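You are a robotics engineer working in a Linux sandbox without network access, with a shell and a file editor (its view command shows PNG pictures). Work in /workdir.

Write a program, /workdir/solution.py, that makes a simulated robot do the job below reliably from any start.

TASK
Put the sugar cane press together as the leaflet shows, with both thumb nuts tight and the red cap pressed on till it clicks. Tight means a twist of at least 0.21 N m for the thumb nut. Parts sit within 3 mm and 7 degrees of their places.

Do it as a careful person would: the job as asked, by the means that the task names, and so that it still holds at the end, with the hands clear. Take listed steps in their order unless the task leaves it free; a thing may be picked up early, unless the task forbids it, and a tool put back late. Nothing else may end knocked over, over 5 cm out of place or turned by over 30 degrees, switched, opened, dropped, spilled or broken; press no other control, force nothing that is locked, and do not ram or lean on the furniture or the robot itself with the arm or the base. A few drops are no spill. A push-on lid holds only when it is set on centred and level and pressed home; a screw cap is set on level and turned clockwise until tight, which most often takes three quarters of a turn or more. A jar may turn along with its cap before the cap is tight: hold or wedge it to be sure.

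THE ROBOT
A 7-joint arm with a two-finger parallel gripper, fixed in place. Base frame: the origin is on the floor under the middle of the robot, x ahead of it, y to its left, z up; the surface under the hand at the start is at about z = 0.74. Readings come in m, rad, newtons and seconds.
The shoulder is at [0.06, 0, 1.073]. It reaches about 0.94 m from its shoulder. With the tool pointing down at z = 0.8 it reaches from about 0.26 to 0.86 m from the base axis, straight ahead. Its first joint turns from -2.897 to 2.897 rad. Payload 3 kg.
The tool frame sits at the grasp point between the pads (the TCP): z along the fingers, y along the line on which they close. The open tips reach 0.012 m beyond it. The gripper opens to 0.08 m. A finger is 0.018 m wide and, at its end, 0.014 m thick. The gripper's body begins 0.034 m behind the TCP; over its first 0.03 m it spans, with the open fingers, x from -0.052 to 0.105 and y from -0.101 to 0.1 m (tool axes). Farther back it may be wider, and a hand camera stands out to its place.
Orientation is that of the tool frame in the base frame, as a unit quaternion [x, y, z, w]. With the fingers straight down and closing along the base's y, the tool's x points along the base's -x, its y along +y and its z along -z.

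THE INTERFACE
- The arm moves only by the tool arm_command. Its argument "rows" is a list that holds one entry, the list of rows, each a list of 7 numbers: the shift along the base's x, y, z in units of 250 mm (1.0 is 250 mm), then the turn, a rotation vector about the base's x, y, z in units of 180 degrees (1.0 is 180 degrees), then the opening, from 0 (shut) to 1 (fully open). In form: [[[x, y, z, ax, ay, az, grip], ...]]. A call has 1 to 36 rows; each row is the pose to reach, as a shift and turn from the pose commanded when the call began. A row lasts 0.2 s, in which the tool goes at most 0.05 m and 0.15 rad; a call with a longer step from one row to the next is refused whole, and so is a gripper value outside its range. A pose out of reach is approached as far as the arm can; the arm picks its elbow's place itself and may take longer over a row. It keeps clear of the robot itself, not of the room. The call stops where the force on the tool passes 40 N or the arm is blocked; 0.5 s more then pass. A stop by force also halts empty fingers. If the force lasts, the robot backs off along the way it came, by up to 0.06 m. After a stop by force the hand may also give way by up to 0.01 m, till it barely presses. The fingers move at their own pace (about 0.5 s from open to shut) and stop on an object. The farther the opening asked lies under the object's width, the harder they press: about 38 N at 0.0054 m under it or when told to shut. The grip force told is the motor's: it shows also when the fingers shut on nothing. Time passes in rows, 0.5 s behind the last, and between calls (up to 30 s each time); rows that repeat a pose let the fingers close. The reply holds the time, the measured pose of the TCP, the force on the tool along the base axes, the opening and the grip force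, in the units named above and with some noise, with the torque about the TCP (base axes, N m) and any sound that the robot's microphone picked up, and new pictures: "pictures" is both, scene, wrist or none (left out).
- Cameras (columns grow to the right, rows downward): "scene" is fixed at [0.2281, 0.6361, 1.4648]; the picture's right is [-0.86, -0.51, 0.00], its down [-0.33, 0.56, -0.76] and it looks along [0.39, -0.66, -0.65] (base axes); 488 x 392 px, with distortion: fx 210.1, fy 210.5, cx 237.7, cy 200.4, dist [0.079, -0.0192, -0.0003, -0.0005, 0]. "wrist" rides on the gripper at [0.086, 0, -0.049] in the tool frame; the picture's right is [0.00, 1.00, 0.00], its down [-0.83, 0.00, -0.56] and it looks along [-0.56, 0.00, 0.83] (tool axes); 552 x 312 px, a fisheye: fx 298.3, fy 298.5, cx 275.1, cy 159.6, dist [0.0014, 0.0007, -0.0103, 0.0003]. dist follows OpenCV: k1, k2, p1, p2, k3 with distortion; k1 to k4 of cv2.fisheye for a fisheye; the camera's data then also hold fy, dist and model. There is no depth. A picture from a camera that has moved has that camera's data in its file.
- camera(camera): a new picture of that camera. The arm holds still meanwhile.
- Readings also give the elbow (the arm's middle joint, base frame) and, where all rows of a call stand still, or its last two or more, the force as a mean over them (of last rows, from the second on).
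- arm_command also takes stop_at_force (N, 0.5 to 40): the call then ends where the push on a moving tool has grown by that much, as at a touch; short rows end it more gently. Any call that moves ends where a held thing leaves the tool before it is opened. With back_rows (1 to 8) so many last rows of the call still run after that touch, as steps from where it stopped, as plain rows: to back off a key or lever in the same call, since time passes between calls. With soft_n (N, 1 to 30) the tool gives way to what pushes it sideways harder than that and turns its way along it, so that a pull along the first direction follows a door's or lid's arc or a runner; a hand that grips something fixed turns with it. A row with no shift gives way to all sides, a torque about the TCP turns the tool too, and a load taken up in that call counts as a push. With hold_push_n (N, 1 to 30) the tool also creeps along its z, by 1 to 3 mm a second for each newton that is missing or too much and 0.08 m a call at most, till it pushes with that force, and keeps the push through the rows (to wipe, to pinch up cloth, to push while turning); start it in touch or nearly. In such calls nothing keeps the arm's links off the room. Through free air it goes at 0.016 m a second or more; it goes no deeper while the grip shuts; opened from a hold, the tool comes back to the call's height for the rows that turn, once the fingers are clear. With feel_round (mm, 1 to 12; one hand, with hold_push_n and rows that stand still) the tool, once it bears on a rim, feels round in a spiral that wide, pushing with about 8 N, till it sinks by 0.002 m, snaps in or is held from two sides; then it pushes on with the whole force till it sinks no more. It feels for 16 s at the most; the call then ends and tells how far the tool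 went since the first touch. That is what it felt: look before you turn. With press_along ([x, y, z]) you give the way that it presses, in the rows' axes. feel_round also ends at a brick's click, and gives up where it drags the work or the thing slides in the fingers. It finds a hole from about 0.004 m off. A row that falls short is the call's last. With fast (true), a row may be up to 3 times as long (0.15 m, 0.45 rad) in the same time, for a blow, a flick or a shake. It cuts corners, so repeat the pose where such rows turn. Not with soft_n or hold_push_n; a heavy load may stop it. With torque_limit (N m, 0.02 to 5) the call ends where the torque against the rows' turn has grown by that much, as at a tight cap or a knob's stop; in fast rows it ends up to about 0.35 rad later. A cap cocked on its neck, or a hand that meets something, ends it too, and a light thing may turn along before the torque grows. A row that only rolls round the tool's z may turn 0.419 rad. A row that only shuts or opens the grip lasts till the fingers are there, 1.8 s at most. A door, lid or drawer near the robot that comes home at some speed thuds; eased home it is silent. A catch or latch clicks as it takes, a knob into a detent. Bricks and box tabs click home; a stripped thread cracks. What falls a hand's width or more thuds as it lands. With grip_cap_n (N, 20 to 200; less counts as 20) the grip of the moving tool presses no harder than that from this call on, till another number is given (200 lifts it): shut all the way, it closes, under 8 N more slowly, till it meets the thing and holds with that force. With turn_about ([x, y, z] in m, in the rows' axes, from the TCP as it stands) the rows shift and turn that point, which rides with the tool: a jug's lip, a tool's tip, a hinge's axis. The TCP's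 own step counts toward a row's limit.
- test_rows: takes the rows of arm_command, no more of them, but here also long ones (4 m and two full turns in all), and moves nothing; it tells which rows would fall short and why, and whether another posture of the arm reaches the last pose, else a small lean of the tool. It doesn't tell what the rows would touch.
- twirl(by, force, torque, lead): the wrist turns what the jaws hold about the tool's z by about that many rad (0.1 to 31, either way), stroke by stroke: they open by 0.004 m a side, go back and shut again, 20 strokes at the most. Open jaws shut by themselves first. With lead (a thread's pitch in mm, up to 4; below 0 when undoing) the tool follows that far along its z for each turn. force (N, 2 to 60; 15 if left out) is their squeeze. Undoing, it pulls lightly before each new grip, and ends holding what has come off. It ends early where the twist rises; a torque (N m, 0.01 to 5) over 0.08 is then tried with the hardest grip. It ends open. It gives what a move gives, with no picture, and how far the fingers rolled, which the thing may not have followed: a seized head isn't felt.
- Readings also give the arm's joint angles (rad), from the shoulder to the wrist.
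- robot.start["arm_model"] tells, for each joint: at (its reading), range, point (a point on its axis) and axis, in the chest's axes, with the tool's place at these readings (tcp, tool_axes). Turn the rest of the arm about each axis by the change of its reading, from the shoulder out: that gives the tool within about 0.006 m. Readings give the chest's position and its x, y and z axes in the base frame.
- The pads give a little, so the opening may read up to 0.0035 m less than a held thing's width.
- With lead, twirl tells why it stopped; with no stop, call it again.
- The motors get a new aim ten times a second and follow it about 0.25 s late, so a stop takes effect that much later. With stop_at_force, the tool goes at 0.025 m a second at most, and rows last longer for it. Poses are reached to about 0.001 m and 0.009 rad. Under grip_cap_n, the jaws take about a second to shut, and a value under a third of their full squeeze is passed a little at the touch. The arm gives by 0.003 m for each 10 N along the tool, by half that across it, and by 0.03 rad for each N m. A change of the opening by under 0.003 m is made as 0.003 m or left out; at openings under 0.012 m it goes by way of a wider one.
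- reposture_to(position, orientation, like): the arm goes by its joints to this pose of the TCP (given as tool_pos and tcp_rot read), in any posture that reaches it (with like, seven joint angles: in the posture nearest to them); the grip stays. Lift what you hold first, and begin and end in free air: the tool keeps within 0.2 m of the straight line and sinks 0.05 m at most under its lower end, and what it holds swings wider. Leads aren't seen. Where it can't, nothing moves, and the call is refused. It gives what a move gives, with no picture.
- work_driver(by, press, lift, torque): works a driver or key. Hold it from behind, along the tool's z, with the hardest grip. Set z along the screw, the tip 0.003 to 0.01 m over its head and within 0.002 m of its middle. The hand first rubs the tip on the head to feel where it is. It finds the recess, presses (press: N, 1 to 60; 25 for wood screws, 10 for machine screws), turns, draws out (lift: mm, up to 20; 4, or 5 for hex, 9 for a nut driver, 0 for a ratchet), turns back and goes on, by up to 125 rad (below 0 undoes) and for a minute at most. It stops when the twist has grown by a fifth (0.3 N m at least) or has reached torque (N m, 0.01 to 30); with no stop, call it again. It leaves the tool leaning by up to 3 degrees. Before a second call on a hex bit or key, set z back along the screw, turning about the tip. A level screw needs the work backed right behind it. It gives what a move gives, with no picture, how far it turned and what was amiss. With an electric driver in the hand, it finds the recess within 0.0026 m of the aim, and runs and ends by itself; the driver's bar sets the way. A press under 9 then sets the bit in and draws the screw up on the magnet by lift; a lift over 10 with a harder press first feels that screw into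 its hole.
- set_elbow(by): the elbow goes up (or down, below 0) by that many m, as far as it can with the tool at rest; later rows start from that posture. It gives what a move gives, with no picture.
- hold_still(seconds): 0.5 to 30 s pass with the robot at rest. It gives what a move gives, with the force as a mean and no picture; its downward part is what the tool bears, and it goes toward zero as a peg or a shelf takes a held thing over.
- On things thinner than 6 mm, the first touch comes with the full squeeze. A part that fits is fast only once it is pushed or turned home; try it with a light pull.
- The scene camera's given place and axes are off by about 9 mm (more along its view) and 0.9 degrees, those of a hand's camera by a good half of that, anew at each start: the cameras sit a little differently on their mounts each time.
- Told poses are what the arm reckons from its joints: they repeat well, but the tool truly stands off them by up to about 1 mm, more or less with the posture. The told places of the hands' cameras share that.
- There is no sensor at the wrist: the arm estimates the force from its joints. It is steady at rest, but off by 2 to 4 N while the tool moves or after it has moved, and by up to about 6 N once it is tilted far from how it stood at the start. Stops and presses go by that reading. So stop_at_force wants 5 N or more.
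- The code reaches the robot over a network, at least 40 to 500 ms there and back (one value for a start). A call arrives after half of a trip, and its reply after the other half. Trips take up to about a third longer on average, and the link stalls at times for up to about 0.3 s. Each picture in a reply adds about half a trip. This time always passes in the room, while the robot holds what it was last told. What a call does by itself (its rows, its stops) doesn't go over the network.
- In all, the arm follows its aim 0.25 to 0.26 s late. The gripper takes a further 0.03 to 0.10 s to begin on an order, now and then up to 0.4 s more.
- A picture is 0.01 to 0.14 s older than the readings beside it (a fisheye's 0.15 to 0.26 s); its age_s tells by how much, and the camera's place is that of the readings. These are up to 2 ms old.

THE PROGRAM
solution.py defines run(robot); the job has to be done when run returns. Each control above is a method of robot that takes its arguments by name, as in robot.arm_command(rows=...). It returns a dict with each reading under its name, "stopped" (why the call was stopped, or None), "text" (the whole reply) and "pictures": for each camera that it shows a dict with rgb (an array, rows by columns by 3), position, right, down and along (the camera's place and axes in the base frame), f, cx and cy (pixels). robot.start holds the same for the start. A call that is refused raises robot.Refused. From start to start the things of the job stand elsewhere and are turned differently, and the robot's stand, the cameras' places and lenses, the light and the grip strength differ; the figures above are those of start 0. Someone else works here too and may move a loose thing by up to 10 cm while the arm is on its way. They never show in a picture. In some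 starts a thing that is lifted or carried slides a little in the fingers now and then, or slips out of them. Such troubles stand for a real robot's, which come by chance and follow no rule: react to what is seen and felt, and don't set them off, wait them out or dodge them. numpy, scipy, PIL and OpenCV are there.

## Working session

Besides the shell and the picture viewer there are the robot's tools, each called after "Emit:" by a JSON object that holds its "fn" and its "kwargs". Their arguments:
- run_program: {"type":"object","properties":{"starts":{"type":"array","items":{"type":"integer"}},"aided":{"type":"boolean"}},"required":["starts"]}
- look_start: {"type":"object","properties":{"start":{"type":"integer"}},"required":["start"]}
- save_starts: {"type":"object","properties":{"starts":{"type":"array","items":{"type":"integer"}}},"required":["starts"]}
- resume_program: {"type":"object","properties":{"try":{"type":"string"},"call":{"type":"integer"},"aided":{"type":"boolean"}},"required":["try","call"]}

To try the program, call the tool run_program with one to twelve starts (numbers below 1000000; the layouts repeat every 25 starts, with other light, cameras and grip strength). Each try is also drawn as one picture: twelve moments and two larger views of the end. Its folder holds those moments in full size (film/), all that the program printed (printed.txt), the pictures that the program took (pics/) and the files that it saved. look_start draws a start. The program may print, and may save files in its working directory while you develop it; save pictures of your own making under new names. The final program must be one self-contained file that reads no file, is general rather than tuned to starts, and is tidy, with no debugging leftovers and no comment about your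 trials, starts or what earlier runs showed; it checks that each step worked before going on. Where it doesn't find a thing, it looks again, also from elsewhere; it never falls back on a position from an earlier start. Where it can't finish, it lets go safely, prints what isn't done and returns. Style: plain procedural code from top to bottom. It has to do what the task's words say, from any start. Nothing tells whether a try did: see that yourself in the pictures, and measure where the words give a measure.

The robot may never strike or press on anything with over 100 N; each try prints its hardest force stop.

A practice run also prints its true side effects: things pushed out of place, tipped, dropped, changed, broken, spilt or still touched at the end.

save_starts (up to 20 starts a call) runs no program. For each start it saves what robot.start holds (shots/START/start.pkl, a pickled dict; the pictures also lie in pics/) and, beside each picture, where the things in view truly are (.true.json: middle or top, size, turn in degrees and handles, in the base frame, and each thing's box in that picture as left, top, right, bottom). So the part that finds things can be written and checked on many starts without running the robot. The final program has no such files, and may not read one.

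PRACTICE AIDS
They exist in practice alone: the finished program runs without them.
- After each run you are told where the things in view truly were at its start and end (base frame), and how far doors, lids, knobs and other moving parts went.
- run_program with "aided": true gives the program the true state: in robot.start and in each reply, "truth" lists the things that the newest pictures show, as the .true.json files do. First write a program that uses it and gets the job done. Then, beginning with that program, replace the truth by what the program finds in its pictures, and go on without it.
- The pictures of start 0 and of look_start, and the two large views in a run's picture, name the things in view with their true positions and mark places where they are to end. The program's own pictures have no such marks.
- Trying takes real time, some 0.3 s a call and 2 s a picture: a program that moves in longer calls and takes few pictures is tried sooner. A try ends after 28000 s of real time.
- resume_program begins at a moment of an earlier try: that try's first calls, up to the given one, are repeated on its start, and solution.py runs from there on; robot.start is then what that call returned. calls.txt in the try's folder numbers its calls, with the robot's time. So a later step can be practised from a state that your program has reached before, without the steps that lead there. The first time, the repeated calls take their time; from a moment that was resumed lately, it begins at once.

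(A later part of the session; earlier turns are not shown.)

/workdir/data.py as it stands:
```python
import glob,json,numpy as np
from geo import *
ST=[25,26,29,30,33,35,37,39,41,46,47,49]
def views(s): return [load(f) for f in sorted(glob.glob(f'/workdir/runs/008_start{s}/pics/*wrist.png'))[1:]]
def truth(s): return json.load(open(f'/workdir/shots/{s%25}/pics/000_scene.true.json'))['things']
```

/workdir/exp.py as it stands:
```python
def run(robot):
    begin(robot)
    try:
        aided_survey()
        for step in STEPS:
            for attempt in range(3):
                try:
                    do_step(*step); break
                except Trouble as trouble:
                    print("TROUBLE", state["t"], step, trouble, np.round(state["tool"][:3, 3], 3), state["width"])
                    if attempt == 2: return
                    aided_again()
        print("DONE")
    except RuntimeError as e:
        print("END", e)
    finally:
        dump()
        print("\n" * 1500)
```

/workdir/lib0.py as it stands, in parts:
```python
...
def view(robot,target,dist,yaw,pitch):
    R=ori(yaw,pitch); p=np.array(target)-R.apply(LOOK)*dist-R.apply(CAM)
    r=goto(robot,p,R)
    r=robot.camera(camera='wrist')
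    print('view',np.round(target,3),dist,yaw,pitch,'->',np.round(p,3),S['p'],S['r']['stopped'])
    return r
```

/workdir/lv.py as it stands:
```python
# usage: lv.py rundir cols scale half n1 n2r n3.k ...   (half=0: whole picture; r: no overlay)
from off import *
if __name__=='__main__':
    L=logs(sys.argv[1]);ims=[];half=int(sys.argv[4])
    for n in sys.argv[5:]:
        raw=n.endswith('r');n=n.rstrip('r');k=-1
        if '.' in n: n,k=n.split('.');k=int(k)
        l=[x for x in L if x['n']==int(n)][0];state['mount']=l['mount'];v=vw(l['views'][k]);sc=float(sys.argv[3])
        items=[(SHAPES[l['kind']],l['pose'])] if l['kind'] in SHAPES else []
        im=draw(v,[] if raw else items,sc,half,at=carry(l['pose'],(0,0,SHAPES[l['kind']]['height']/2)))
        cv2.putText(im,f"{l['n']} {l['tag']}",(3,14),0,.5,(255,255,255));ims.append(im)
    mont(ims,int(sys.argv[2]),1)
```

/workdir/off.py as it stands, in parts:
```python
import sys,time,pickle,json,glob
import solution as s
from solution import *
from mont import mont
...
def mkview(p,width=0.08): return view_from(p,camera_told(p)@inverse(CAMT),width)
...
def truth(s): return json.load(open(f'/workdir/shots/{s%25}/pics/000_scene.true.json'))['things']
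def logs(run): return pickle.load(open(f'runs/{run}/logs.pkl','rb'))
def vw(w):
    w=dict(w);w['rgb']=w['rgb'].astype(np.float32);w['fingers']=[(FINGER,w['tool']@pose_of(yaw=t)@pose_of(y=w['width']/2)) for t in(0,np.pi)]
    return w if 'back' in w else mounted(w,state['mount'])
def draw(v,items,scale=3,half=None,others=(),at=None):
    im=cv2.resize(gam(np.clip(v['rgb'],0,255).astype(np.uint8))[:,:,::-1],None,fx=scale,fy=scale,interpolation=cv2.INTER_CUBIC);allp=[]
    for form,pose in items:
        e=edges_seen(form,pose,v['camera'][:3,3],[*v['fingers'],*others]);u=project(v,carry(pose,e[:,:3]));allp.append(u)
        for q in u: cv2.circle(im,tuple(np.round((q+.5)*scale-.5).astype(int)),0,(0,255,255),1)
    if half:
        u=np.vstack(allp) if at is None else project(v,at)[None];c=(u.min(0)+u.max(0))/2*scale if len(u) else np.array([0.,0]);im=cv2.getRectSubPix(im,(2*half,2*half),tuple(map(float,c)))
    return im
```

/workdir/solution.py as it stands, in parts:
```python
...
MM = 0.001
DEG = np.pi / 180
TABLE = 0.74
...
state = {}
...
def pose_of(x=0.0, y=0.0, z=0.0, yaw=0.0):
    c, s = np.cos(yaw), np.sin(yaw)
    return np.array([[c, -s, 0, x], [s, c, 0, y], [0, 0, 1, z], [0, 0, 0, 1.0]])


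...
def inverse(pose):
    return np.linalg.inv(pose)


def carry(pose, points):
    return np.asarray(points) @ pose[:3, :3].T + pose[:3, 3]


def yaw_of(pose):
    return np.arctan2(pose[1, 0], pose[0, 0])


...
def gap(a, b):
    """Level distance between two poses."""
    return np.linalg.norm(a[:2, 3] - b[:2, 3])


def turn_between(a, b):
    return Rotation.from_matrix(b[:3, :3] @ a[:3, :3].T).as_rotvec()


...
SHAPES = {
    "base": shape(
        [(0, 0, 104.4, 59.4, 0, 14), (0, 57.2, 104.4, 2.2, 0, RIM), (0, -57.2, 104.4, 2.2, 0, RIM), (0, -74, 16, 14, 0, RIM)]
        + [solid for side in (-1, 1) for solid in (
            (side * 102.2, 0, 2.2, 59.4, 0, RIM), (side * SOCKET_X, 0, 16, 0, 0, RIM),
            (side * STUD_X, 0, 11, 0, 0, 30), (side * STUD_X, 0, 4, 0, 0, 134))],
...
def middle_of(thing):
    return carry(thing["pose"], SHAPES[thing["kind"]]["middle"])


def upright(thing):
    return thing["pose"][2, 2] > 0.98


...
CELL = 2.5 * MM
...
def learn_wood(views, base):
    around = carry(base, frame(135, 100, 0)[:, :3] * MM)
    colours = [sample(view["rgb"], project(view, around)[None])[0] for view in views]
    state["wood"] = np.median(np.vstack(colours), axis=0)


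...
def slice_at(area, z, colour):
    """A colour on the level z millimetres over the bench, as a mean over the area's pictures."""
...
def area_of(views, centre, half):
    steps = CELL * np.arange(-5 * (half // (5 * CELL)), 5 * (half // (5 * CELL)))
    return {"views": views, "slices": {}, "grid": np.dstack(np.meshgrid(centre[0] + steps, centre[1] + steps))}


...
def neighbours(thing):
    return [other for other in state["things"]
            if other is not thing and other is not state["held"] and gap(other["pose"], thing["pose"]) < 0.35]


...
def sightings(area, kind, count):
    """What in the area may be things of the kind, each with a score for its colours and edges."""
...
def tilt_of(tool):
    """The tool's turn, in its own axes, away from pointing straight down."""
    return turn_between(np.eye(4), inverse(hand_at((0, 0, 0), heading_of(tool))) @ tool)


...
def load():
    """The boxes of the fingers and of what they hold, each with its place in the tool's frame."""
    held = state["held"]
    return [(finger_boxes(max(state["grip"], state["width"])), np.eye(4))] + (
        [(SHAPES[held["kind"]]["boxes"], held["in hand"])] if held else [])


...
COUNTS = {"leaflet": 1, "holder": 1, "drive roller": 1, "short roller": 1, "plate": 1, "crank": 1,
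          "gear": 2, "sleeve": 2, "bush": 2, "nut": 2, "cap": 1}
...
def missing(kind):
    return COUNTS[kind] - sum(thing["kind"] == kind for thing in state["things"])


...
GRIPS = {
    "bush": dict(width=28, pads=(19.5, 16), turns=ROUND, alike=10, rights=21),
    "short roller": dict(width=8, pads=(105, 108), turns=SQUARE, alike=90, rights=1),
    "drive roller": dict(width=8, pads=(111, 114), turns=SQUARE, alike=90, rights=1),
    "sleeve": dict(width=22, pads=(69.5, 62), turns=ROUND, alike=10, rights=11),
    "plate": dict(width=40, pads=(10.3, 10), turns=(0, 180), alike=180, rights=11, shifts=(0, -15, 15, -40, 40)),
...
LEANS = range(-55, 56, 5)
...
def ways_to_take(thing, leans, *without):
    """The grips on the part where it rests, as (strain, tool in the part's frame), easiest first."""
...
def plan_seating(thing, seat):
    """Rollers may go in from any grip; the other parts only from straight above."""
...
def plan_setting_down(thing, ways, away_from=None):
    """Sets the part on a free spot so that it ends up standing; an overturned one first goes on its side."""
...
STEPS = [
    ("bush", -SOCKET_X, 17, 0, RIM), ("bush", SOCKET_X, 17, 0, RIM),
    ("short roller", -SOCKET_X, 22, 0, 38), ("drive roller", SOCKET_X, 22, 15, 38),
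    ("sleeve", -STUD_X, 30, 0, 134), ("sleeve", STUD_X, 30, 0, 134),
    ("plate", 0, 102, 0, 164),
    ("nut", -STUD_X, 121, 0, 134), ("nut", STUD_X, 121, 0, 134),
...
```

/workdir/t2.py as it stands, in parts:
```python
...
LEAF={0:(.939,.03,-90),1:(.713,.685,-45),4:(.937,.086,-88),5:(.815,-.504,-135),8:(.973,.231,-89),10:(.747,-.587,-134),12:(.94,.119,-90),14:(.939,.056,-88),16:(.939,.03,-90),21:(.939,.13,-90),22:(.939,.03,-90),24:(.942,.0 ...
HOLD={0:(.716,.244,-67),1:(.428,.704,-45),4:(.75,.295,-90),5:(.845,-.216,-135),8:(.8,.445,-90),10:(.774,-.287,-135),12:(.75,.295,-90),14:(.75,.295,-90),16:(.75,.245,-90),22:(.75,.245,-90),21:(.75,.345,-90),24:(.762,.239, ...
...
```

```bash
cd /workdir && ls runs/019_start6/pics | head -5; ls runs/019_start6/pics | wc -l; du -sh runs; df -h . | tail -1
cat > dbg.py <<'EOF'

# ================= debug
import pickle, time, functools, traceback
np.set_printoptions(suppress=True, precision=1)
BASEKEYS = ('stopped','text','t','tool_pos','tcp_rot','contact_force','torque','gripper_width','grasp_force','joint angles','elbow','chest position','chest axes','pictures','truth','mean force',"joints allow a turn about the tool's z of", "arm_model", "fingers rolled", "strokes", "stops so far")
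D = dict(n=0, pic=0, logs=[], t=0)
def lite(t): return {k: (v.copy() if hasattr(v, "copy") else v) for k, v in t.items() if k != "views"}
def log(tag, thing, views=(), txt="", pose=None):
    D["n"] += 1; pose = thing["pose"] if pose is None else pose
    print(D["n"], round(D["t"]), tag, thing["kind"], txt)
    D["logs"].append(dict(n=D["n"], tag=tag, txt=txt, t=D["t"], tool=state["tool"], kind=thing["kind"], pose=pose.copy(), mount=state["mount"].copy(), thing=lite(thing),
        things=[lite(t) for t in state["things"]], camera=state["camera"], wood=state.get("wood"), views=[{k: v for k, v in w.items() if k not in ("colours", "fingers", "rgb")} for w in views]))
def wrapped(fn):
    def deco(g):
        globals()[fn.__name__] = lambda *a, **k: g(fn, *a, **k)
    return deco
def mm(v): return np.round(np.array(v) * 1000, 1)
def where(t): return f"{mm(middle_of(t) - (0, 0, TABLE))} up {t['pose'][2,2]:.2f} yaw {yaw_of(t['pose'])/DEG:.0f}"
@wrapped(note)
def _(f, reply):
    D["t"] = reply.get("t", 0); D["reply"] = reply
    if reply.get("pictures"): D["pic"] += 1
    for k, v in reply.items():
        if k not in BASEKEYS and not k.startswith("stopped"): print("  *", round(D["t"]), k, v)
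    st = reply.get("stopped")
    if st and "as much as was asked" not in st: print("  * stop", round(D["t"]), st[:90], mm(np.array(reply["tool_pos"]) - (0, 0, TABLE)))
    if "fingers rolled" in reply: print("  twirl", reply["fingers rolled"])
    return f(reply)
@wrapped(look)
def _(f):
    v = f(); v["pic"] = D["pic"] - 1; v["width"] = state["width"]; D["view"] = v; return v
@wrapped(take_stock)
def _(f, area):
    old = list(state["things"]); t0 = time.process_time(); r = f(area)
    if "bench" not in D: D["bench"] = state["bench"]
    log("stock", state["base"], area["views"], f"cpu {time.process_time()-t0:.0f} missing {[k for k in COUNTS if missing(k)]} " + "; ".join(f"{t['kind']} {t['agree']:.2f}" + (" " + where(t) if len(old) > 1 or not upright(t) else "") for t in state["things"] if not any(t is o for o in old))
        + (" DOUBT " + "; ".join(f"{t['kind']} {t['agree']:.2f} {t['score']:.2f} {where(t)}" for t in r[:4]) if r else ""))
    return r
@wrapped(forget)
def _(f, t): print("  forget", t["kind"], where(t)); f(t)
@wrapped(fit_resting)
def _(f, t, *a):
    r = f(t, *a); D["last"] = r; return r
@wrapped(refine)
def _(f, t, views):
    p = t["pose"]; r = f(t, views); q = D["last"]
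    log("located", q, views, f"{q['agree']:.2f} d {mm((q['pose']-p)[:2,3])} {turn_between(p,q['pose'])[2]/DEG:.0f}"); return r
@wrapped(measure_grip)
def _(f, t, hand, view):
    f(t, hand, view); log("gripped", t, [view], f"w {state['width']*1000:.1f} lean {tilt_of(state['tool'])[1]/DEG:.0f} {t['agree']:.2f} F {D['reply']['grasp_force']:.0f} at {mm(t['in hand'][:3,3])}", view["tool"] @ t["in hand"])
@wrapped(fit_in_hand)
def _(f, *a):
    r = f(*a); D.setdefault("fits", []).append(r); return r
@wrapped(measure_held)
def _(f, view):
    t = state["held"]; o = t["seen"]; D["fits"] = []; f(view); d, ag = max(D["fits"], key=lambda r: r[1]); pv = t["pivot"]
    log("held", t, [view], f"{ag:.2f} d {mm(((d-o)@pv)[:3,3])} rot {turn_between(o,d)/DEG} {'SLID' if t['seen'] is not o else ''} {'WIDE' if len(D['fits'])>1 else ''}", view["tool"] @ d)
@wrapped(fit)
def _(f, *a, **k):
    r = f(*a, **k); D["fit"] = r; return r
@wrapped(measure_base)
def _(f, views):
    p = state["base"]["pose"]; r = f(views); q, ag = D["fit"]
    log("base", state["base"], views, f"{ag:.2f} d {mm((q-p)[:2,3])} {turn_between(p,q)[2]/DEG:.2f}", q); return r
@wrapped(lower)
def _(f, t, *a):
    a0 = inverse(state["base"]["pose"]) @ state["tool"] @ t["in hand"]; r = f(t, *a); P = state["tool"] @ t["in hand"]
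    log("down", t, [], f"{r} from {mm(a0[:3,3])} to {mm((inverse(state['base']['pose']) @ P)[:3,3])} lean {tilt_of(state['tool'])[1]/DEG:.0f}", P); return r
@wrapped(set_down)
def _(f, t, place):
    f(t, place); log("set down", t, [], where(t) + f" tilt {np.arccos(min(1,place[2,2]))/DEG:.0f} lean {tilt_of(state['tool'])[1]/DEG:.0f}")
_run = run
def run(robot):
    try: (globals().get("experiment") or _run)(robot)
    except Exception: print(traceback.format_exc()[-1500:]); print("CRASH")
    print("END", round(D["t"]), "cpu", round(time.process_time()))
    if D["logs"]: D["logs"][0]["bench"] = D.get("bench")
    pickle.dump(D["logs"], open("logs.pkl", "wb")); print("\n" * 1500)
EOF
echo > exp.py; ./dev.sh
python3 - <<'EOF'
s=open('/workdir/off.py').read()
s=s.replace('''def logs(run): return pickle.load(open(f'runs/{run}/logs.pkl','rb'))
def vw(w):
    w=dict(w);w['rgb']=w['rgb'].astype(np.float32);''','''def logs(run):
    L=pickle.load(open(f'runs/{run}/logs.pkl','rb'));F=sorted(glob.glob(f'runs/{run}/pics/*wrist.png'))
    for l in L:
        for w in l['views']:
            if 'pic' in w: w['file']=F[w['pic']]
    return L
def enter(l):
    state.update(mount=l['mount'],camera=l['camera'],wood=l['wood'],things=[dict(t) for t in l['things']],tool=l['tool'],held=None)
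    state['base']=[t for t in state['things'] if t['kind']=='base'][0]
def vw(w):
    w=dict(w)
    if 'file' in w: w['rgb']=cv2.GaussianBlur(cv2.imread(w['file'])[:,:,::-1].astype(np.float32),(0,0),.7)
    w['rgb']=w['rgb'].astype(np.float32);''')
s=s.replace("import solution as s\nfrom solution import *","import clean as s\nfrom clean import *")
open('/workdir/off.py','w').write(s)
s=open('/workdir/lv.py').read()
s=s.replace("at=carry(l['pose'],(0,0,SHAPES[l['kind']]['height']/2))","at=middle_of(l)")
open('/workdir/lv.py','w').write(s)
EOF
cat > dev.sh <<'EOF'
#!/bin/sh
cd /workdir; cat src/[a-z]_*.py > clean.py; cat clean.py dbg.py ${1:-exp.py} > solution.py; python3 -c "import solution"
EOF
./dev.sh; cat > t5.py <<'EOF'
# offline planner check with true poses
from off import *
import data
from t2 import LEAF,HOLD
cal=pickle.load(open('cal.pkl','rb'))
def one(st):
    state['mount'],b=cal[st];V=[mkview(p) for p in data.views(st)];learn_wood(V[-4:],b);L=st%25;out=[];t0=time.time()
    area=area_of(V,b[:2,3],.64);bare=(slice_at(area,0,"wood")>0.3).astype(np.uint8)
    state["bench"]=area["grid"][::8,::8],cv2.distanceTransform(bare,cv2.DIST_L2,3)[::8,::8]*CELL
    state['base']=dict(kind='base',pose=b,seat=np.eye(4));T=[state['base']]+[dict(kind=k,pose=pose_of(*d[L][:2],TABLE,d[L][2]*DEG)) for k,d in (('leaflet',LEAF),('holder',HOLD))]
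    state['things']=T
    for k,P in map(tpose,truth(st)):
        if k.startswith('lying'):
            k=k[6:];T.append(sightings(area_of(V,P[:2,3],.1),k,1)[0])
        elif k in GRIPS: T.append(dict(kind=k,pose=P))
    for kind,x,z,turn,entry in STEPS:
        thing=min([t for t in T if t['kind']==kind and 'seat' not in t],key=lambda t:np.hypot(*t['pose'][:2,3]));seat=pose_of(x*MM,0,z*MM,turn*DEG)
        ln=lambda P:round(tilt_of(P)[1]/DEG)
        for _ in range(5):
            plan=plan_seating(thing,seat)
            if plan:
                if ln(plan[1]@plan[0]): out.append(f"{kind} direct {ln(thing['pose']@plan[0])}>{ln(plan[1]@plan[0])}")
                break
            plan=plan_setting_down(thing,ways_to_take(thing,LEANS))
            if plan: out.append(f"{kind} r{np.hypot(*thing['pose'][:2,3]):.2f} move {ln(thing['pose']@plan[0])}>{ln(plan[1]@plan[0])}");thing['pose']=plan[1];continue
            loose=[o for o in neighbours(thing) if "seat" not in o and o["kind"] in GRIPS]
            loose.sort(key=lambda o:(not ways_to_take(thing,LEANS,o),gap(o["pose"],thing["pose"])))
            for o in loose[:3]:
                plan=plan_setting_down(o,ways_to_take(o,LEANS),thing)
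                if plan: out.append(f"{kind} BLOCKED by {o['kind']} {ln(o['pose']@plan[0])}");o['pose']=plan[1];break
            else: out.append(f"{kind} FAIL {thing['pose'][:2,3]}");break
        if kind=='nut': seat[2,3]=.114
        thing['seat']=seat;thing['pose']=b@seat
    return f"L{L} {time.time()-t0:.0f}s "+"; ".join(out)
if __name__=='__main__':
    from multiprocessing import Pool
    cv2.setNumThreads(1)
    for r in Pool(2).imap(one,data.ST): print(r)
EOF
export OMP_NUM_THREADS=1 OPENBLAS_NUM_THREADS=1; time python3 t5.py
```

```text
000_scene.json
000_scene.png
000_wrist.json
000_wrist.png
002_wrist.json
196
466M	runs
/dev/vda        252G  1.9G   80G   3% /
L0 16s short roller BLOCKED by drive roller -15; short roller BLOCKED by sleeve 0; short roller BLOCKED by drive roller -5; short roller BLOCKED by drive roller -5; short roller BLOCKED by drive roller -5; drive roller direct -5>-5; crank FAIL [ 0.81 -0.04]
L1 21s bush BLOCKED by drive roller 5; bush r0.85 move -10>-10; short roller direct 5>5; drive roller direct -5>-5
L4 35s short roller direct 5>5; drive roller direct -5>-5; nut BLOCKED by crank 0; nut BLOCKED by cap 0; nut BLOCKED by gear 10; nut BLOCKED by gear -5; nut BLOCKED by gear 5
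L5 13s bush r0.54 move -15>-15; short roller direct 5>5; drive roller direct -5>-5; sleeve r0.95 move -40>-40; gear r0.88 move -25>-25; crank r0.77 move 5>10; crank direct 0>-5
L8 7s bush r0.86 move 5>5; short roller direct 5>5; drive roller direct -10>-10; sleeve r0.95 move -45>-45; crank r0.86 move -10>-5; crank direct 0>-5
L10 5s short roller direct 5>5; drive roller direct -5>-5; crank r0.87 move -25>-20; crank direct 0>-5
L12 36s bush BLOCKED by sleeve -25; bush BLOCKED by sleeve 0; bush BLOCKED by sleeve 0; bush BLOCKED by sleeve 0; bush BLOCKED by sleeve 0; short roller direct 5>5; drive roller direct -5>-5; nut r0.77 move 15>15; cap r0.60 move -15>-15
L14 20s bush BLOCKED by drive roller 5; bush r0.93 move 40>40; short roller direct 5>5; drive roller direct -5>-5; sleeve r0.89 move -20>-20; nut r0.74 move -15>-15; crank r0.87 move -20>-15; crank direct 0>-5
L16 36s short roller direct -35>-35; drive roller direct -5>-5; cap r0.73 move 30>30; cap r0.72 move -15>-15; cap r0.72 move -15>-15; cap r0.72 move -15>-15; cap r0.72 move -15>-15
L21 6s short roller direct -40>-40; drive roller direct -25>-25
L22 10s short roller direct 5>5; drive roller direct 5>5; nut r0.85 move -15>-15; nut r0.92 move 30>30
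L24 78s short roller direct 5>5; drive roller direct 35>-55; cap r0.91 move -25>-20; cap r0.71 move -15>-15; cap r0.71 move -15>-15; cap r0.71 move -15>-15; cap r0.71 move -15>-15
real	2m58.801s
user	4m40.465s
sys	0m1.410s
```

```bash
cd /workdir && ls && wc -l src/*.py && cat dev.sh build.sh
```

```text
build.sh
bv.sh
cal.pkl
cal2.pkl
clean.py
crop.py
d2.py
data.py
dbg.py
dev.sh
dims.py
emb.py
exp.py
exp2.py
exp3.py
exp4.py
geo.py
he0.npy
he0b.npy
he3.npy
hv.py
lib0.py
lv.py
m1.py
m2.py
m3.py
m4.py
m5.py
m6.py
mont.py
off.py
pics
prof.py
runs
shots
sl.py
sl2.py
sl3.py
solution.py
src
src_v1
start0
t1.py
t2.py
t3.out
t3.pkl
t3.py
t4.py
t5.py
tab.py
   66 src/a_head.py
  175 src/b_shapes.py
  184 src/c_views.py
  208 src/d_find.py
  231 src/e_motion.py
  132 src/f_survey.py
  263 src/g_handle.py
  171 src/h_build.py
 1430 total
#!/bin/sh
cd /workdir; cat src/[a-z]_*.py > clean.py; cat clean.py dbg.py ${1:-exp.py} > solution.py; python3 -c "import solution"
#!/bin/sh
cd /workdir; cat src/[a-z]_*.py > solution.py
```

```bash
cd /workdir && cat src/a_head.py src/b_shapes.py src/c_views.py
```

```text
"""Assembles the sugar cane press as its leaflet shows.

The hand camera is calibrated on the press base, the bench is surveyed, and each part is
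then looked at closely, picked up, measured in the hand and set in its place by touch.
Lengths are in metres unless a table says millimetres; a pose is a 4 x 4 matrix.
"""
from itertools import product

import cv2
import numpy as np
from scipy.optimize import least_squares
from scipy.spatial.transform import Rotation

MM = 0.001
DEG = np.pi / 180
TABLE = 0.74
UP = np.array([0.0, 0.0, 1.0])

state = {}


# ---------------------------------------------------------------- poses

def pose_of(x=0.0, y=0.0, z=0.0, yaw=0.0):
    c, s = np.cos(yaw), np.sin(yaw)
    return np.array([[c, -s, 0, x], [s, c, 0, y], [0, 0, 1, z], [0, 0, 0, 1.0]])


def turned(vector):
    pose = np.eye(4)
    pose[:3, :3] = Rotation.from_rotvec(vector).as_matrix()
    return pose


def shifted(pose, by):
    return pose_of(*by) @ pose


def inverse(pose):
    return np.linalg.inv(pose)


def carry(pose, points):
    return np.asarray(points) @ pose[:3, :3].T + pose[:3, 3]


def yaw_of(pose):
    return np.arctan2(pose[1, 0], pose[0, 0])


def azimuth(point):
    return np.arctan2(point[1], point[0])


def wrap(angle, period=2 * np.pi):
    return (angle + period / 2) % period - period / 2


def gap(a, b):
    """Level distance between two poses."""
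    return np.linalg.norm(a[:2, 3] - b[:2, 3])


def turn_between(a, b):
    return Rotation.from_matrix(b[:3, :3] @ a[:3, :3].T).as_rotvec()


# ---------------------------------------------------------------- shapes (millimetres)
# A solid is (x, y, half x, half y, bottom, top); a half y of 0 makes it round.
# An edge is an array of points with their directions. Each part stands on its origin.

def ring(radius, z, x=0.0):
    a = np.linspace(0, 2 * np.pi, int(np.clip(radius * 4, 20, 60)), endpoint=False)
    return np.c_[x + radius * np.cos(a), radius * np.sin(a), z + 0 * a, -np.sin(a), np.cos(a), 0 * a]


def line(a, b, step=3.0):
    a, b = np.array(a, float), np.array(b, float)
    length = np.linalg.norm(b - a)
    count = max(2, int(length / step))
    along = (np.arange(count)[:, None] + 1) / (count + 1)
    return np.c_[a + (b - a) * along, np.tile((b - a) / length, (count, 1))]


def frame(half_x, half_y, z, step=3.0):
    corners = [(half_x, half_y, z), (-half_x, half_y, z), (-half_x, -half_y, z), (half_x, -half_y, z)]
    return np.vstack([line(corners[i - 1], corners[i], step) for i in range(4)])


def posts(half_x, half_y, bottom, top, step=2.0):
    return np.vstack([line((i * half_x, j * half_y, bottom), (i * half_x, j * half_y, top), step)
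                      for i in (-1, 1) for j in (-1, 1)])


def teeth(z):
    flanks = [line((20.5, side * 2.7, z), (27.3, side * 1.5, z), 1.3) for side in (-1, 1)]
    flanks = np.vstack(flanks + [line((27.5, -1.2, z), (27.5, 1.2, z))])
    turns = [pose_of(yaw=30 * k * DEG) for k in range(12)]
    return np.vstack([np.c_[carry(t, flanks[:, :3]), carry(t, flanks[:, 3:])] for t in turns])


def skin_of(solids):
    """Points all over the solids' sides and tops."""
    points = []
    for x, y, half_x, half_y, bottom, top in solids:
        step = 6 if half_x < 150 else 15
        rim = frame(half_x, half_y, 0, step)[:, :3] if half_y else ring(half_x, 0)[:, :3]
        points += [rim + (x, y, z) for z in np.linspace(top, bottom, int((top - bottom) / step) + 2)]
        points += [rim * scale + (x, y, top) for scale in (0.3, 0.65)]
    return np.vstack(points)


def shape(solids, edges=(), outlined=()):
    """Outlined lists the round solids whose sides give edges to fit."""
    solids = np.array([solid for solid in solids if solid[5] > solid[4]], float)
    x, y, half_x, half_y, bottom, top = solids.T
    half_y = np.where(half_y > 0, half_y, half_x)
    boxes = np.c_[x - half_x, y - half_y, bottom, x + half_x, y + half_y, top] * MM
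    middle = np.average(boxes[:, :3] + boxes[:, 3:], axis=0, weights=half_x * half_y * (top - bottom)) / 2
    return {"solids": solids * MM, "outlined": solids[list(outlined)] * MM, "skin": skin_of(solids) * MM,
            "edges": np.vstack([np.zeros((0, 6)), *edges]) * [MM, MM, MM, 1, 1, 1],
            "boxes": boxes, "middle": middle}


def square_spindle(top):
    return [posts(4, 4, 95, top - 1), frame(4, 4, top, 0.8)]


def roller_shape(square_top, top):
    solids = [(0, 0, 5.5, 0, 0, 17), (0, 0, 22.2, 0, 17, 77), (0, 0, 6, 0, 77, 94),
              (0, 0, 4, 4, 94, square_top), (0, 0, 3.6, 0, square_top, top)]
    edges = [ring(22.2, z) for z in (17, 23, 71, 77)] + [ring(21.1, 77), ring(6, 94), ring(5.5, 0)]
    return shape(solids, edges + square_spindle(square_top), (0, 1, 4) if top > square_top else (0, 1))


SOCKET_X, STUD_X = 24, 80
RIM = 26
SHAPES = {
    "base": shape(
        [(0, 0, 104.4, 59.4, 0, 14), (0, 57.2, 104.4, 2.2, 0, RIM), (0, -57.2, 104.4, 2.2, 0, RIM), (0, -74, 16, 14, 0, RIM)]
        + [solid for side in (-1, 1) for solid in (
            (side * 102.2, 0, 2.2, 59.4, 0, RIM), (side * SOCKET_X, 0, 16, 0, 0, RIM),
            (side * STUD_X, 0, 11, 0, 0, 30), (side * STUD_X, 0, 4, 0, 0, 134))],
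        [edge[(np.abs(edge[:, 0]) > 19) | (edge[:, 1] > 0)]
         for edge in (frame(104.4, 59.4, RIM, 4), frame(100.1, 55.1, RIM, 4))]
        + [ring(radius, z, side * x) for side in (-1, 1)
           for radius, z, x in ((16.1, RIM, SOCKET_X), (9.3, RIM, SOCKET_X), (11.1, 30, STUD_X))]),
    "bush": shape([(0, 0, 9, 0, 0, 9), (0, 0, 14, 0, 9, 21)],
                  [ring(14, 21), ring(14, 9), ring(7.3, 21), ring(8.5, 0), ring(5.8, 0)], [1]),
    "short roller": roller_shape(116, 116),
    "drive roller": roller_shape(130, 142),
    "sleeve": shape([(0, 0, 11, 0, 0, 72)], [ring(radius, z) for radius in (11, 5.5) for z in (0, 72)], [0]),
    "plate": shape([(0, 0, 97, 20, 0, 12)],
                   [frame(97, 20, 12), frame(97, 20, 0)]
                   + [ring(radius, 12, side * x) for side in (-1, 1)
                      for radius, x in ((6.4, SOCKET_X), (4.8, STUD_X))]),
    "nut": shape([(0, 0, 9, 0, 0, 5), (0, 0, 14.3, 0, 5, 15)],
                 [ring(14, 15), ring(4.1, 15), ring(14.3, 5), ring(9, 0), ring(4.1, 0)], [1]),
    "gear": shape([(0, 0, 27, 0, 0, 12), (0, 0, 12, 0, 12, 24)],
                  [teeth(12), teeth(0), ring(12, 24), frame(4.4, 4.4, 24, 0.8), frame(4.4, 4.4, 0, 0.8)], [1]),
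    "crank": shape([(0, 0, 12, 0, 0, 14), (45, 0, 45, 8, 0, 7), (85, 0, 9, 0, 7, 62)],
                   [ring(12, 14), ring(12, 0), frame(4.4, 4.4, 14, 0.8)]
                   + [line((13, y, z), (78, y, z)) for y in (-8, 8) for z in (0, 7)], [0, 2]),
    "cap": shape([(0, 0, 10.8, 0, 0, 16)], [ring(10.8, 0), ring(10.3, 16.2), ring(4, 0)], [0]),
    "holder": shape([(0, 0, 75, 40, 0, 26)],
                    [frame(75, 40, 26), frame(75, 40, 0)] + [ring(6, 26, x) for x in (-40, 40)]),
    "leaflet": shape([(0, 6.5 * k, 212, 89 - 6.5 * k, 19 * k - 17, 19 * k + 2) for k in range(14)],
                     [line((-212, -89, 3), (212, -89, 3), 6)]
                     + [line((x, -89, 3), (x, 86, 264), 6) for x in (-212, 212)]),
}
SQUARES = {kind: shape(SHAPES[kind]["solids"] / MM, edges) for kind, edges in (
    ("short roller", square_spindle(116)), ("drive roller", square_spindle(130)), ("gear", [frame(4.4, 4.4, 24, 0.5)]))}
FINGER = shape([(0, 7, 9.5, 7, -8, 12), (0, 13, 11, 13, -42, -8)])


def blocked(solids, points, eye, shrink):
    """Which of the points the solids hide from the eye, all in the solids' frame."""
    way = eye - points + 1e-12
    hidden = np.zeros(len(points), bool)
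    for x, y, half_x, half_y, bottom, top in solids:
        offset = points - (x, y, (bottom + top) / 2)
        half = np.array([half_x, half_y or half_x, (top - bottom) / 2]) - shrink
        a, b = (-half - offset) / way, (half - offset) / way
        enter, leave = np.minimum(a, b).max(1), np.maximum(a, b).min(1)
        if not half_y:
            square = (way[:, :2] ** 2).sum(1)
            middle = -(way[:, :2] * offset[:, :2]).sum(1) / square
            spread = middle ** 2 - ((offset[:, :2] ** 2).sum(1) - half[0] ** 2) / square
            root = np.sqrt(np.maximum(spread, 0))
            enter, leave = np.maximum(enter, middle - root), np.minimum(leave, middle + root)
        hidden |= (leave > np.maximum(enter, 0)) & (enter < 1) & (half[2] > 0)
    return hidden


def edges_seen(form, pose, eye, others):
    """The shape's edges, in its own frame, that the eye sees past it and the other things."""
    local = carry(inverse(pose), eye)
    edges = [form["edges"]]
    for x, y, radius, _, bottom, top in form["outlined"]:
        to_eye = local[:2] - (x, y)
        spread = np.arccos(min(1.0, radius / np.linalg.norm(to_eye)))
        for angle in azimuth(to_eye) + np.array([-spread, spread]):
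            foot = (x + radius * np.cos(angle), y + radius * np.sin(angle))
            edges.append(line((*foot, bottom), (*foot, top), 2 * MM))
    edges = np.vstack(edges)
    edges = edges[~blocked(form["solids"], edges[:, :3], local, 0.35 * MM)]
    for other, where in others:
        back = inverse(where)
        edges = edges[~blocked(other["solids"], carry(back @ pose, edges[:, :3]), carry(back, eye), -0.7 * MM)]
    return edges



def points_of(thing):
    return carry(thing["pose"], SHAPES[thing["kind"]]["skin"])


def middle_of(thing):
    return carry(thing["pose"], SHAPES[thing["kind"]]["middle"])


def upright(thing):
    return thing["pose"][2, 2] > 0.98


def resting(kind, tilt, place):
    """The pose of a thing that rests at the place, tipped by the given turn."""
    if not any(tilt):
        return place
    pose = turned(tilt) @ pose_of(*-SHAPES[kind]["middle"])
    return place @ shifted(pose, -UP * carry(pose, SHAPES[kind]["skin"])[:, 2].min())


def inside(thing, points, shrink):
    """Which of the points lie that deep in the thing."""
    local, found = carry(inverse(thing["pose"]), points), np.zeros(len(points), bool)
    for x, y, half_x, half_y, bottom, top in SHAPES[thing["kind"]]["solids"]:
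        off = np.abs(local - (x, y, (bottom + top) / 2))
        side = np.minimum(half_x - off[:, 0], half_y - off[:, 1]) if half_y else half_x - np.hypot(*off[:, :2].T)
        found |= np.minimum(side, (top - bottom) / 2 - off[:, 2]) > shrink
    return found

# ---------------------------------------------------------------- pictures

def camera_told(picture):
    camera = np.eye(4)
    camera[:3] = np.array([picture[key] for key in ("right", "down", "along", "position")]).T
    camera[:3, :3] = Rotation.from_matrix(camera[:3, :3]).as_matrix()
    return camera


def mounted(view, mount):
    """The view with its camera placed by the tool's pose, which is told more finely than the camera's."""
    camera = view["tool"] @ state["camera"] @ pose_of(*mount[:3]) @ turned(mount[3:])
    return {**view, "camera": camera, "back": inverse(camera)}


def view_from(picture, tool, width):
    fingers = [(FINGER, tool @ pose_of(yaw=turn) @ pose_of(y=width / 2)) for turn in (0, np.pi)]
    return mounted({"tool": tool, "fingers": fingers, "lens": np.array(picture["dist"]),
                    "focal": np.array([picture["f"], picture["fy"]]),
                    "centre": np.array([picture["cx"], picture["cy"]]),
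                    "rgb": cv2.GaussianBlur(picture["rgb"].astype(np.float32), (0, 0), 0.7)}, state["mount"])


def project(view, points):
    local = carry(view["back"], points)
    radius = np.hypot(local[..., 0], local[..., 1]) + 1e-12
    angle = np.minimum(np.arctan2(radius, local[..., 2]), 1.3)
    bent = angle * np.polyval([*view["lens"][3::-1], 1], angle ** 2)
    return local[..., :2] * (bent / radius)[..., None] * view["focal"] + view["centre"]


def unproject(view, pixel, z):
    """The point at height z that shows at the pixel."""
    flat = (np.asarray(pixel) - view["centre"]) / view["focal"]
    bent = angle = np.linalg.norm(flat) + 1e-12
    for _ in range(5):
        angle = bent / np.polyval([*view["lens"][3::-1], 1], angle ** 2)
    camera = view["camera"]
    ray = camera[:3, :3] @ np.r_[flat / bent * np.sin(angle), np.cos(angle)]
    return camera[:3, 3] + ray * (z - camera[2, 3]) / min(ray[2], -1e-3)


def distance_to(view, point):
    return np.linalg.norm(point - view["camera"][:3, 3])


def within(view, pixels, margin=3):
    size = np.array(view["rgb"].shape[1::-1])
    return ((pixels > margin) & (pixels < size - 1 - margin)).all(-1)


def sample(image, pixels, method=cv2.INTER_LINEAR):
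    return cv2.remap(image, pixels.astype(np.float32), None, method, borderMode=cv2.BORDER_REPLICATE)


def match_edges(view, form, pose, reach, others=()):
    """Finds the picture's edge near each seen edge point, up to reach pixels across it."""
    edges = edges_seen(form, pose, view["camera"][:3, 3], [*view["fingers"], *others])
    pixels = project(view, carry(pose, edges[:, :3]))
    along = project(view, carry(pose, edges[:, :3] + 1e-4 * edges[:, 3:])) - pixels
    along /= np.linalg.norm(along, axis=1)[:, None] + 1e-12
    shown = within(view, pixels)
    points, pixels, along = edges[shown, :3], pixels[shown], along[shown]
    across = along[:, ::-1] * (1, -1)
    if not len(points):
        return points, pixels, across, np.zeros(0)
    steps = np.arange(-reach - 1, reach + 1.01, 0.5)
    path = pixels[:, None] + steps[:, None] * across[:, None]
    profile = sum(sample(view["rgb"], path + k * along[:, None], cv2.INTER_CUBIC) for k in (-1, 0, 1)) / 3
    slope = np.linalg.norm(profile[:, 2:] - profile[:, :-2], axis=2)
    left, middle, right, steps = slope[:, :-2], slope[:, 1:-1], slope[:, 2:], steps[2:-2]
    peaks = np.sqrt(middle) * (middle >= left) * (middle >= right) * np.exp(-0.5 * (steps / reach) ** 2)
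    best = np.arange(len(points)), peaks.argmax(1)
    left, middle, right = left[best], middle[best], right[best]
    offset = steps[best[1]] + 0.25 * (left - right) / np.minimum(left - 2 * middle + right, -1e-6)
    weight = np.clip((middle - 3) / 9, 0, 1) * (peaks[best] > 0)
    return points, pixels + np.clip(offset, -reach, reach)[:, None] * across, across, weight


def misses(view, match, pose):
    points, pixels, across, _ = match
    return ((project(view, carry(pose, points)) - pixels) * across).sum(1)


def edge_errors(views, matches, pose, reach):
    """The edges' misses in pixels, damped so that stray edges count little."""
    miss = np.concatenate([misses(view, match, pose) for view, match in zip(views, matches)]) / (0.3 * reach)
    weight = np.concatenate([match[3] for match in matches])
    return 0.3 * reach * np.sign(miss) * np.sqrt(weight * np.log1p(miss ** 2))


def fit(form, pose, views, slack, reaches=(4, 2.5, 1.5, 1.5), others=(), pivot=np.eye(4)):
    """Refines a pose on the pictures' edges; returns it with the share of edges that agree.

    Slack tells how far the pose may be off along and about the axes of the pivot, which is
    given in the shape's frame; 0 holds an axis fixed.
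    """
    slack = np.array(slack, float)
    free = np.flatnonzero(slack)

    def moved(values):
        step = np.zeros(6)
        step[free] = values * slack[free]
        return pose @ pivot @ pose_of(*step[:3]) @ turned(step[3:]) @ inverse(pivot)

    values = np.zeros(len(free))
    for reach in reaches:
        matches = [match_edges(view, form, moved(values), reach, others) for view in views]
        values = least_squares(lambda x: np.r_[edge_errors(views, matches, moved(x), reach), x], values, max_nfev=4).x
    pose = moved(values)
    agree = np.concatenate([m[3] * (np.abs(misses(v, m, pose)) < 0.8) for v, m in zip(views, matches)])
    return pose, agree.sum() / (len(agree) + 10)


ON_TABLE = (10 * MM, 10 * MM, 0, 0, 0, 0.2)


# ---------------------------------------------------------------- the base and the camera's mount

def red_rings(view):
    """Pixels of the red patches that are about as large as the base's red socket."""
    red, green, blue = np.moveaxis(view["rgb"] + 4, -1, 0)
    mask = ((red / green > 1.5) & (red / green > 1.3 * green / blue)).astype(np.uint8)
    outlines, _ = cv2.findContours(mask, cv2.RETR_EXTERNAL, cv2.CHAIN_APPROX_NONE)
    found = []
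    for outline in outlines:
        moments = cv2.moments(cv2.convexHull(outline))
        if moments["m00"] > 30:
            pixel = np.array([moments["m10"], moments["m01"]]) / moments["m00"]
            distance = distance_to(view, unproject(view, pixel, TABLE + RIM * MM))
            width = np.sqrt(moments["m00"] * 4 / np.pi) * distance / view["focal"][0]
            if 24 * MM < width < 42 * MM and within(view, pixel, 18 * MM * view["focal"][0] / distance):
                found.append(pixel)
    return found


def spot_base(view):
    """The base's rough pose from one picture: a red socket in a green tray. Returns score, pose, pixel."""
    red, green, blue = np.moveaxis(view["rgb"] + 4, -1, 0)
    painted = ((green > 1.05 * red) & (green > 1.03 * blue)).astype(np.float32)
    inner, outer = [frame(105 + d, 60 + d, RIM - 5, 8)[:, :3] * MM for d in (-10, 14)]
    best = (0.0, None, None)
    for pixel in red_rings(view):
        socket = unproject(view, pixel, TABLE + (RIM - 2) * MM)
        for yaw in np.arange(0, 360, 3) * DEG:
            pose = pose_of(socket[0], socket[1], TABLE, yaw) @ pose_of(-SOCKET_X * MM)
            tray, bench = [project(view, carry(pose, points)) for points in (inner, outer)]
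            score = (sample(painted, tray[None])[0] * within(view, tray)).mean() - sample(painted, bench[None]).mean()
            if score > best[0]:
                best = (score, pose, pixel)
    return best


def calibrate(views):
    """Finds how the hand camera sits on its mount, and the base's pose; None without enough sightings."""
    sightings = [(view, *spot_base(view)) for view in views]
    sightings = [s for s in sightings if s[1] > 0.55]
    sightings = [s for s in sightings if gap(s[2], sightings[-1][2]) < 0.04]
    if len(sightings) < 4:
        return None
    views, newest = [s[0] for s in sightings], sightings[-1][2]
    usual = np.array([8 * MM] * 3 + [0.012] * 3)

    def socket_errors(x):
        socket = (x[6], x[7], TABLE + (RIM - 2) * MM)
        return np.concatenate([project(mounted(s[0], x[:6]), socket) - s[3] for s in sightings] + [x[:6] / usual])

    def base_errors(x):
        trial = [mounted(view, x[:6]) for view in views]
        return np.r_[edge_errors(trial, matches, pose_of(x[6], x[7], TABLE, x[8]), reach), x[:6] / usual]

    x = np.r_[np.zeros(6), carry(newest, (SOCKET_X * MM, 0, 0))[:2]]
    x = least_squares(socket_errors, x, x_scale=0.01, loss="soft_l1").x
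    yaw = yaw_of(newest) + np.median([wrap(yaw_of(s[2]) - yaw_of(newest)) for s in sightings])
    base = pose_of(x[6], x[7], TABLE, yaw) @ pose_of(-SOCKET_X * MM)
    base, _ = fit(SHAPES["base"], base, [mounted(view, x[:6]) for view in views], ON_TABLE, (5, 3, 2))
    x = np.r_[x[:6], base[:2, 3], yaw_of(base)]
    for reach in (3, 3, 3, 2, 2, 2, 1.5, 1.5):
        matches = [match_edges(mounted(view, x[:6]), SHAPES["base"], base, reach) for view in views]
        x = least_squares(base_errors, x, x_scale=0.01, max_nfev=10).x
        base = pose_of(x[6], x[7], TABLE, x[8])
    state["mount"] = x[:6]
    return base
```

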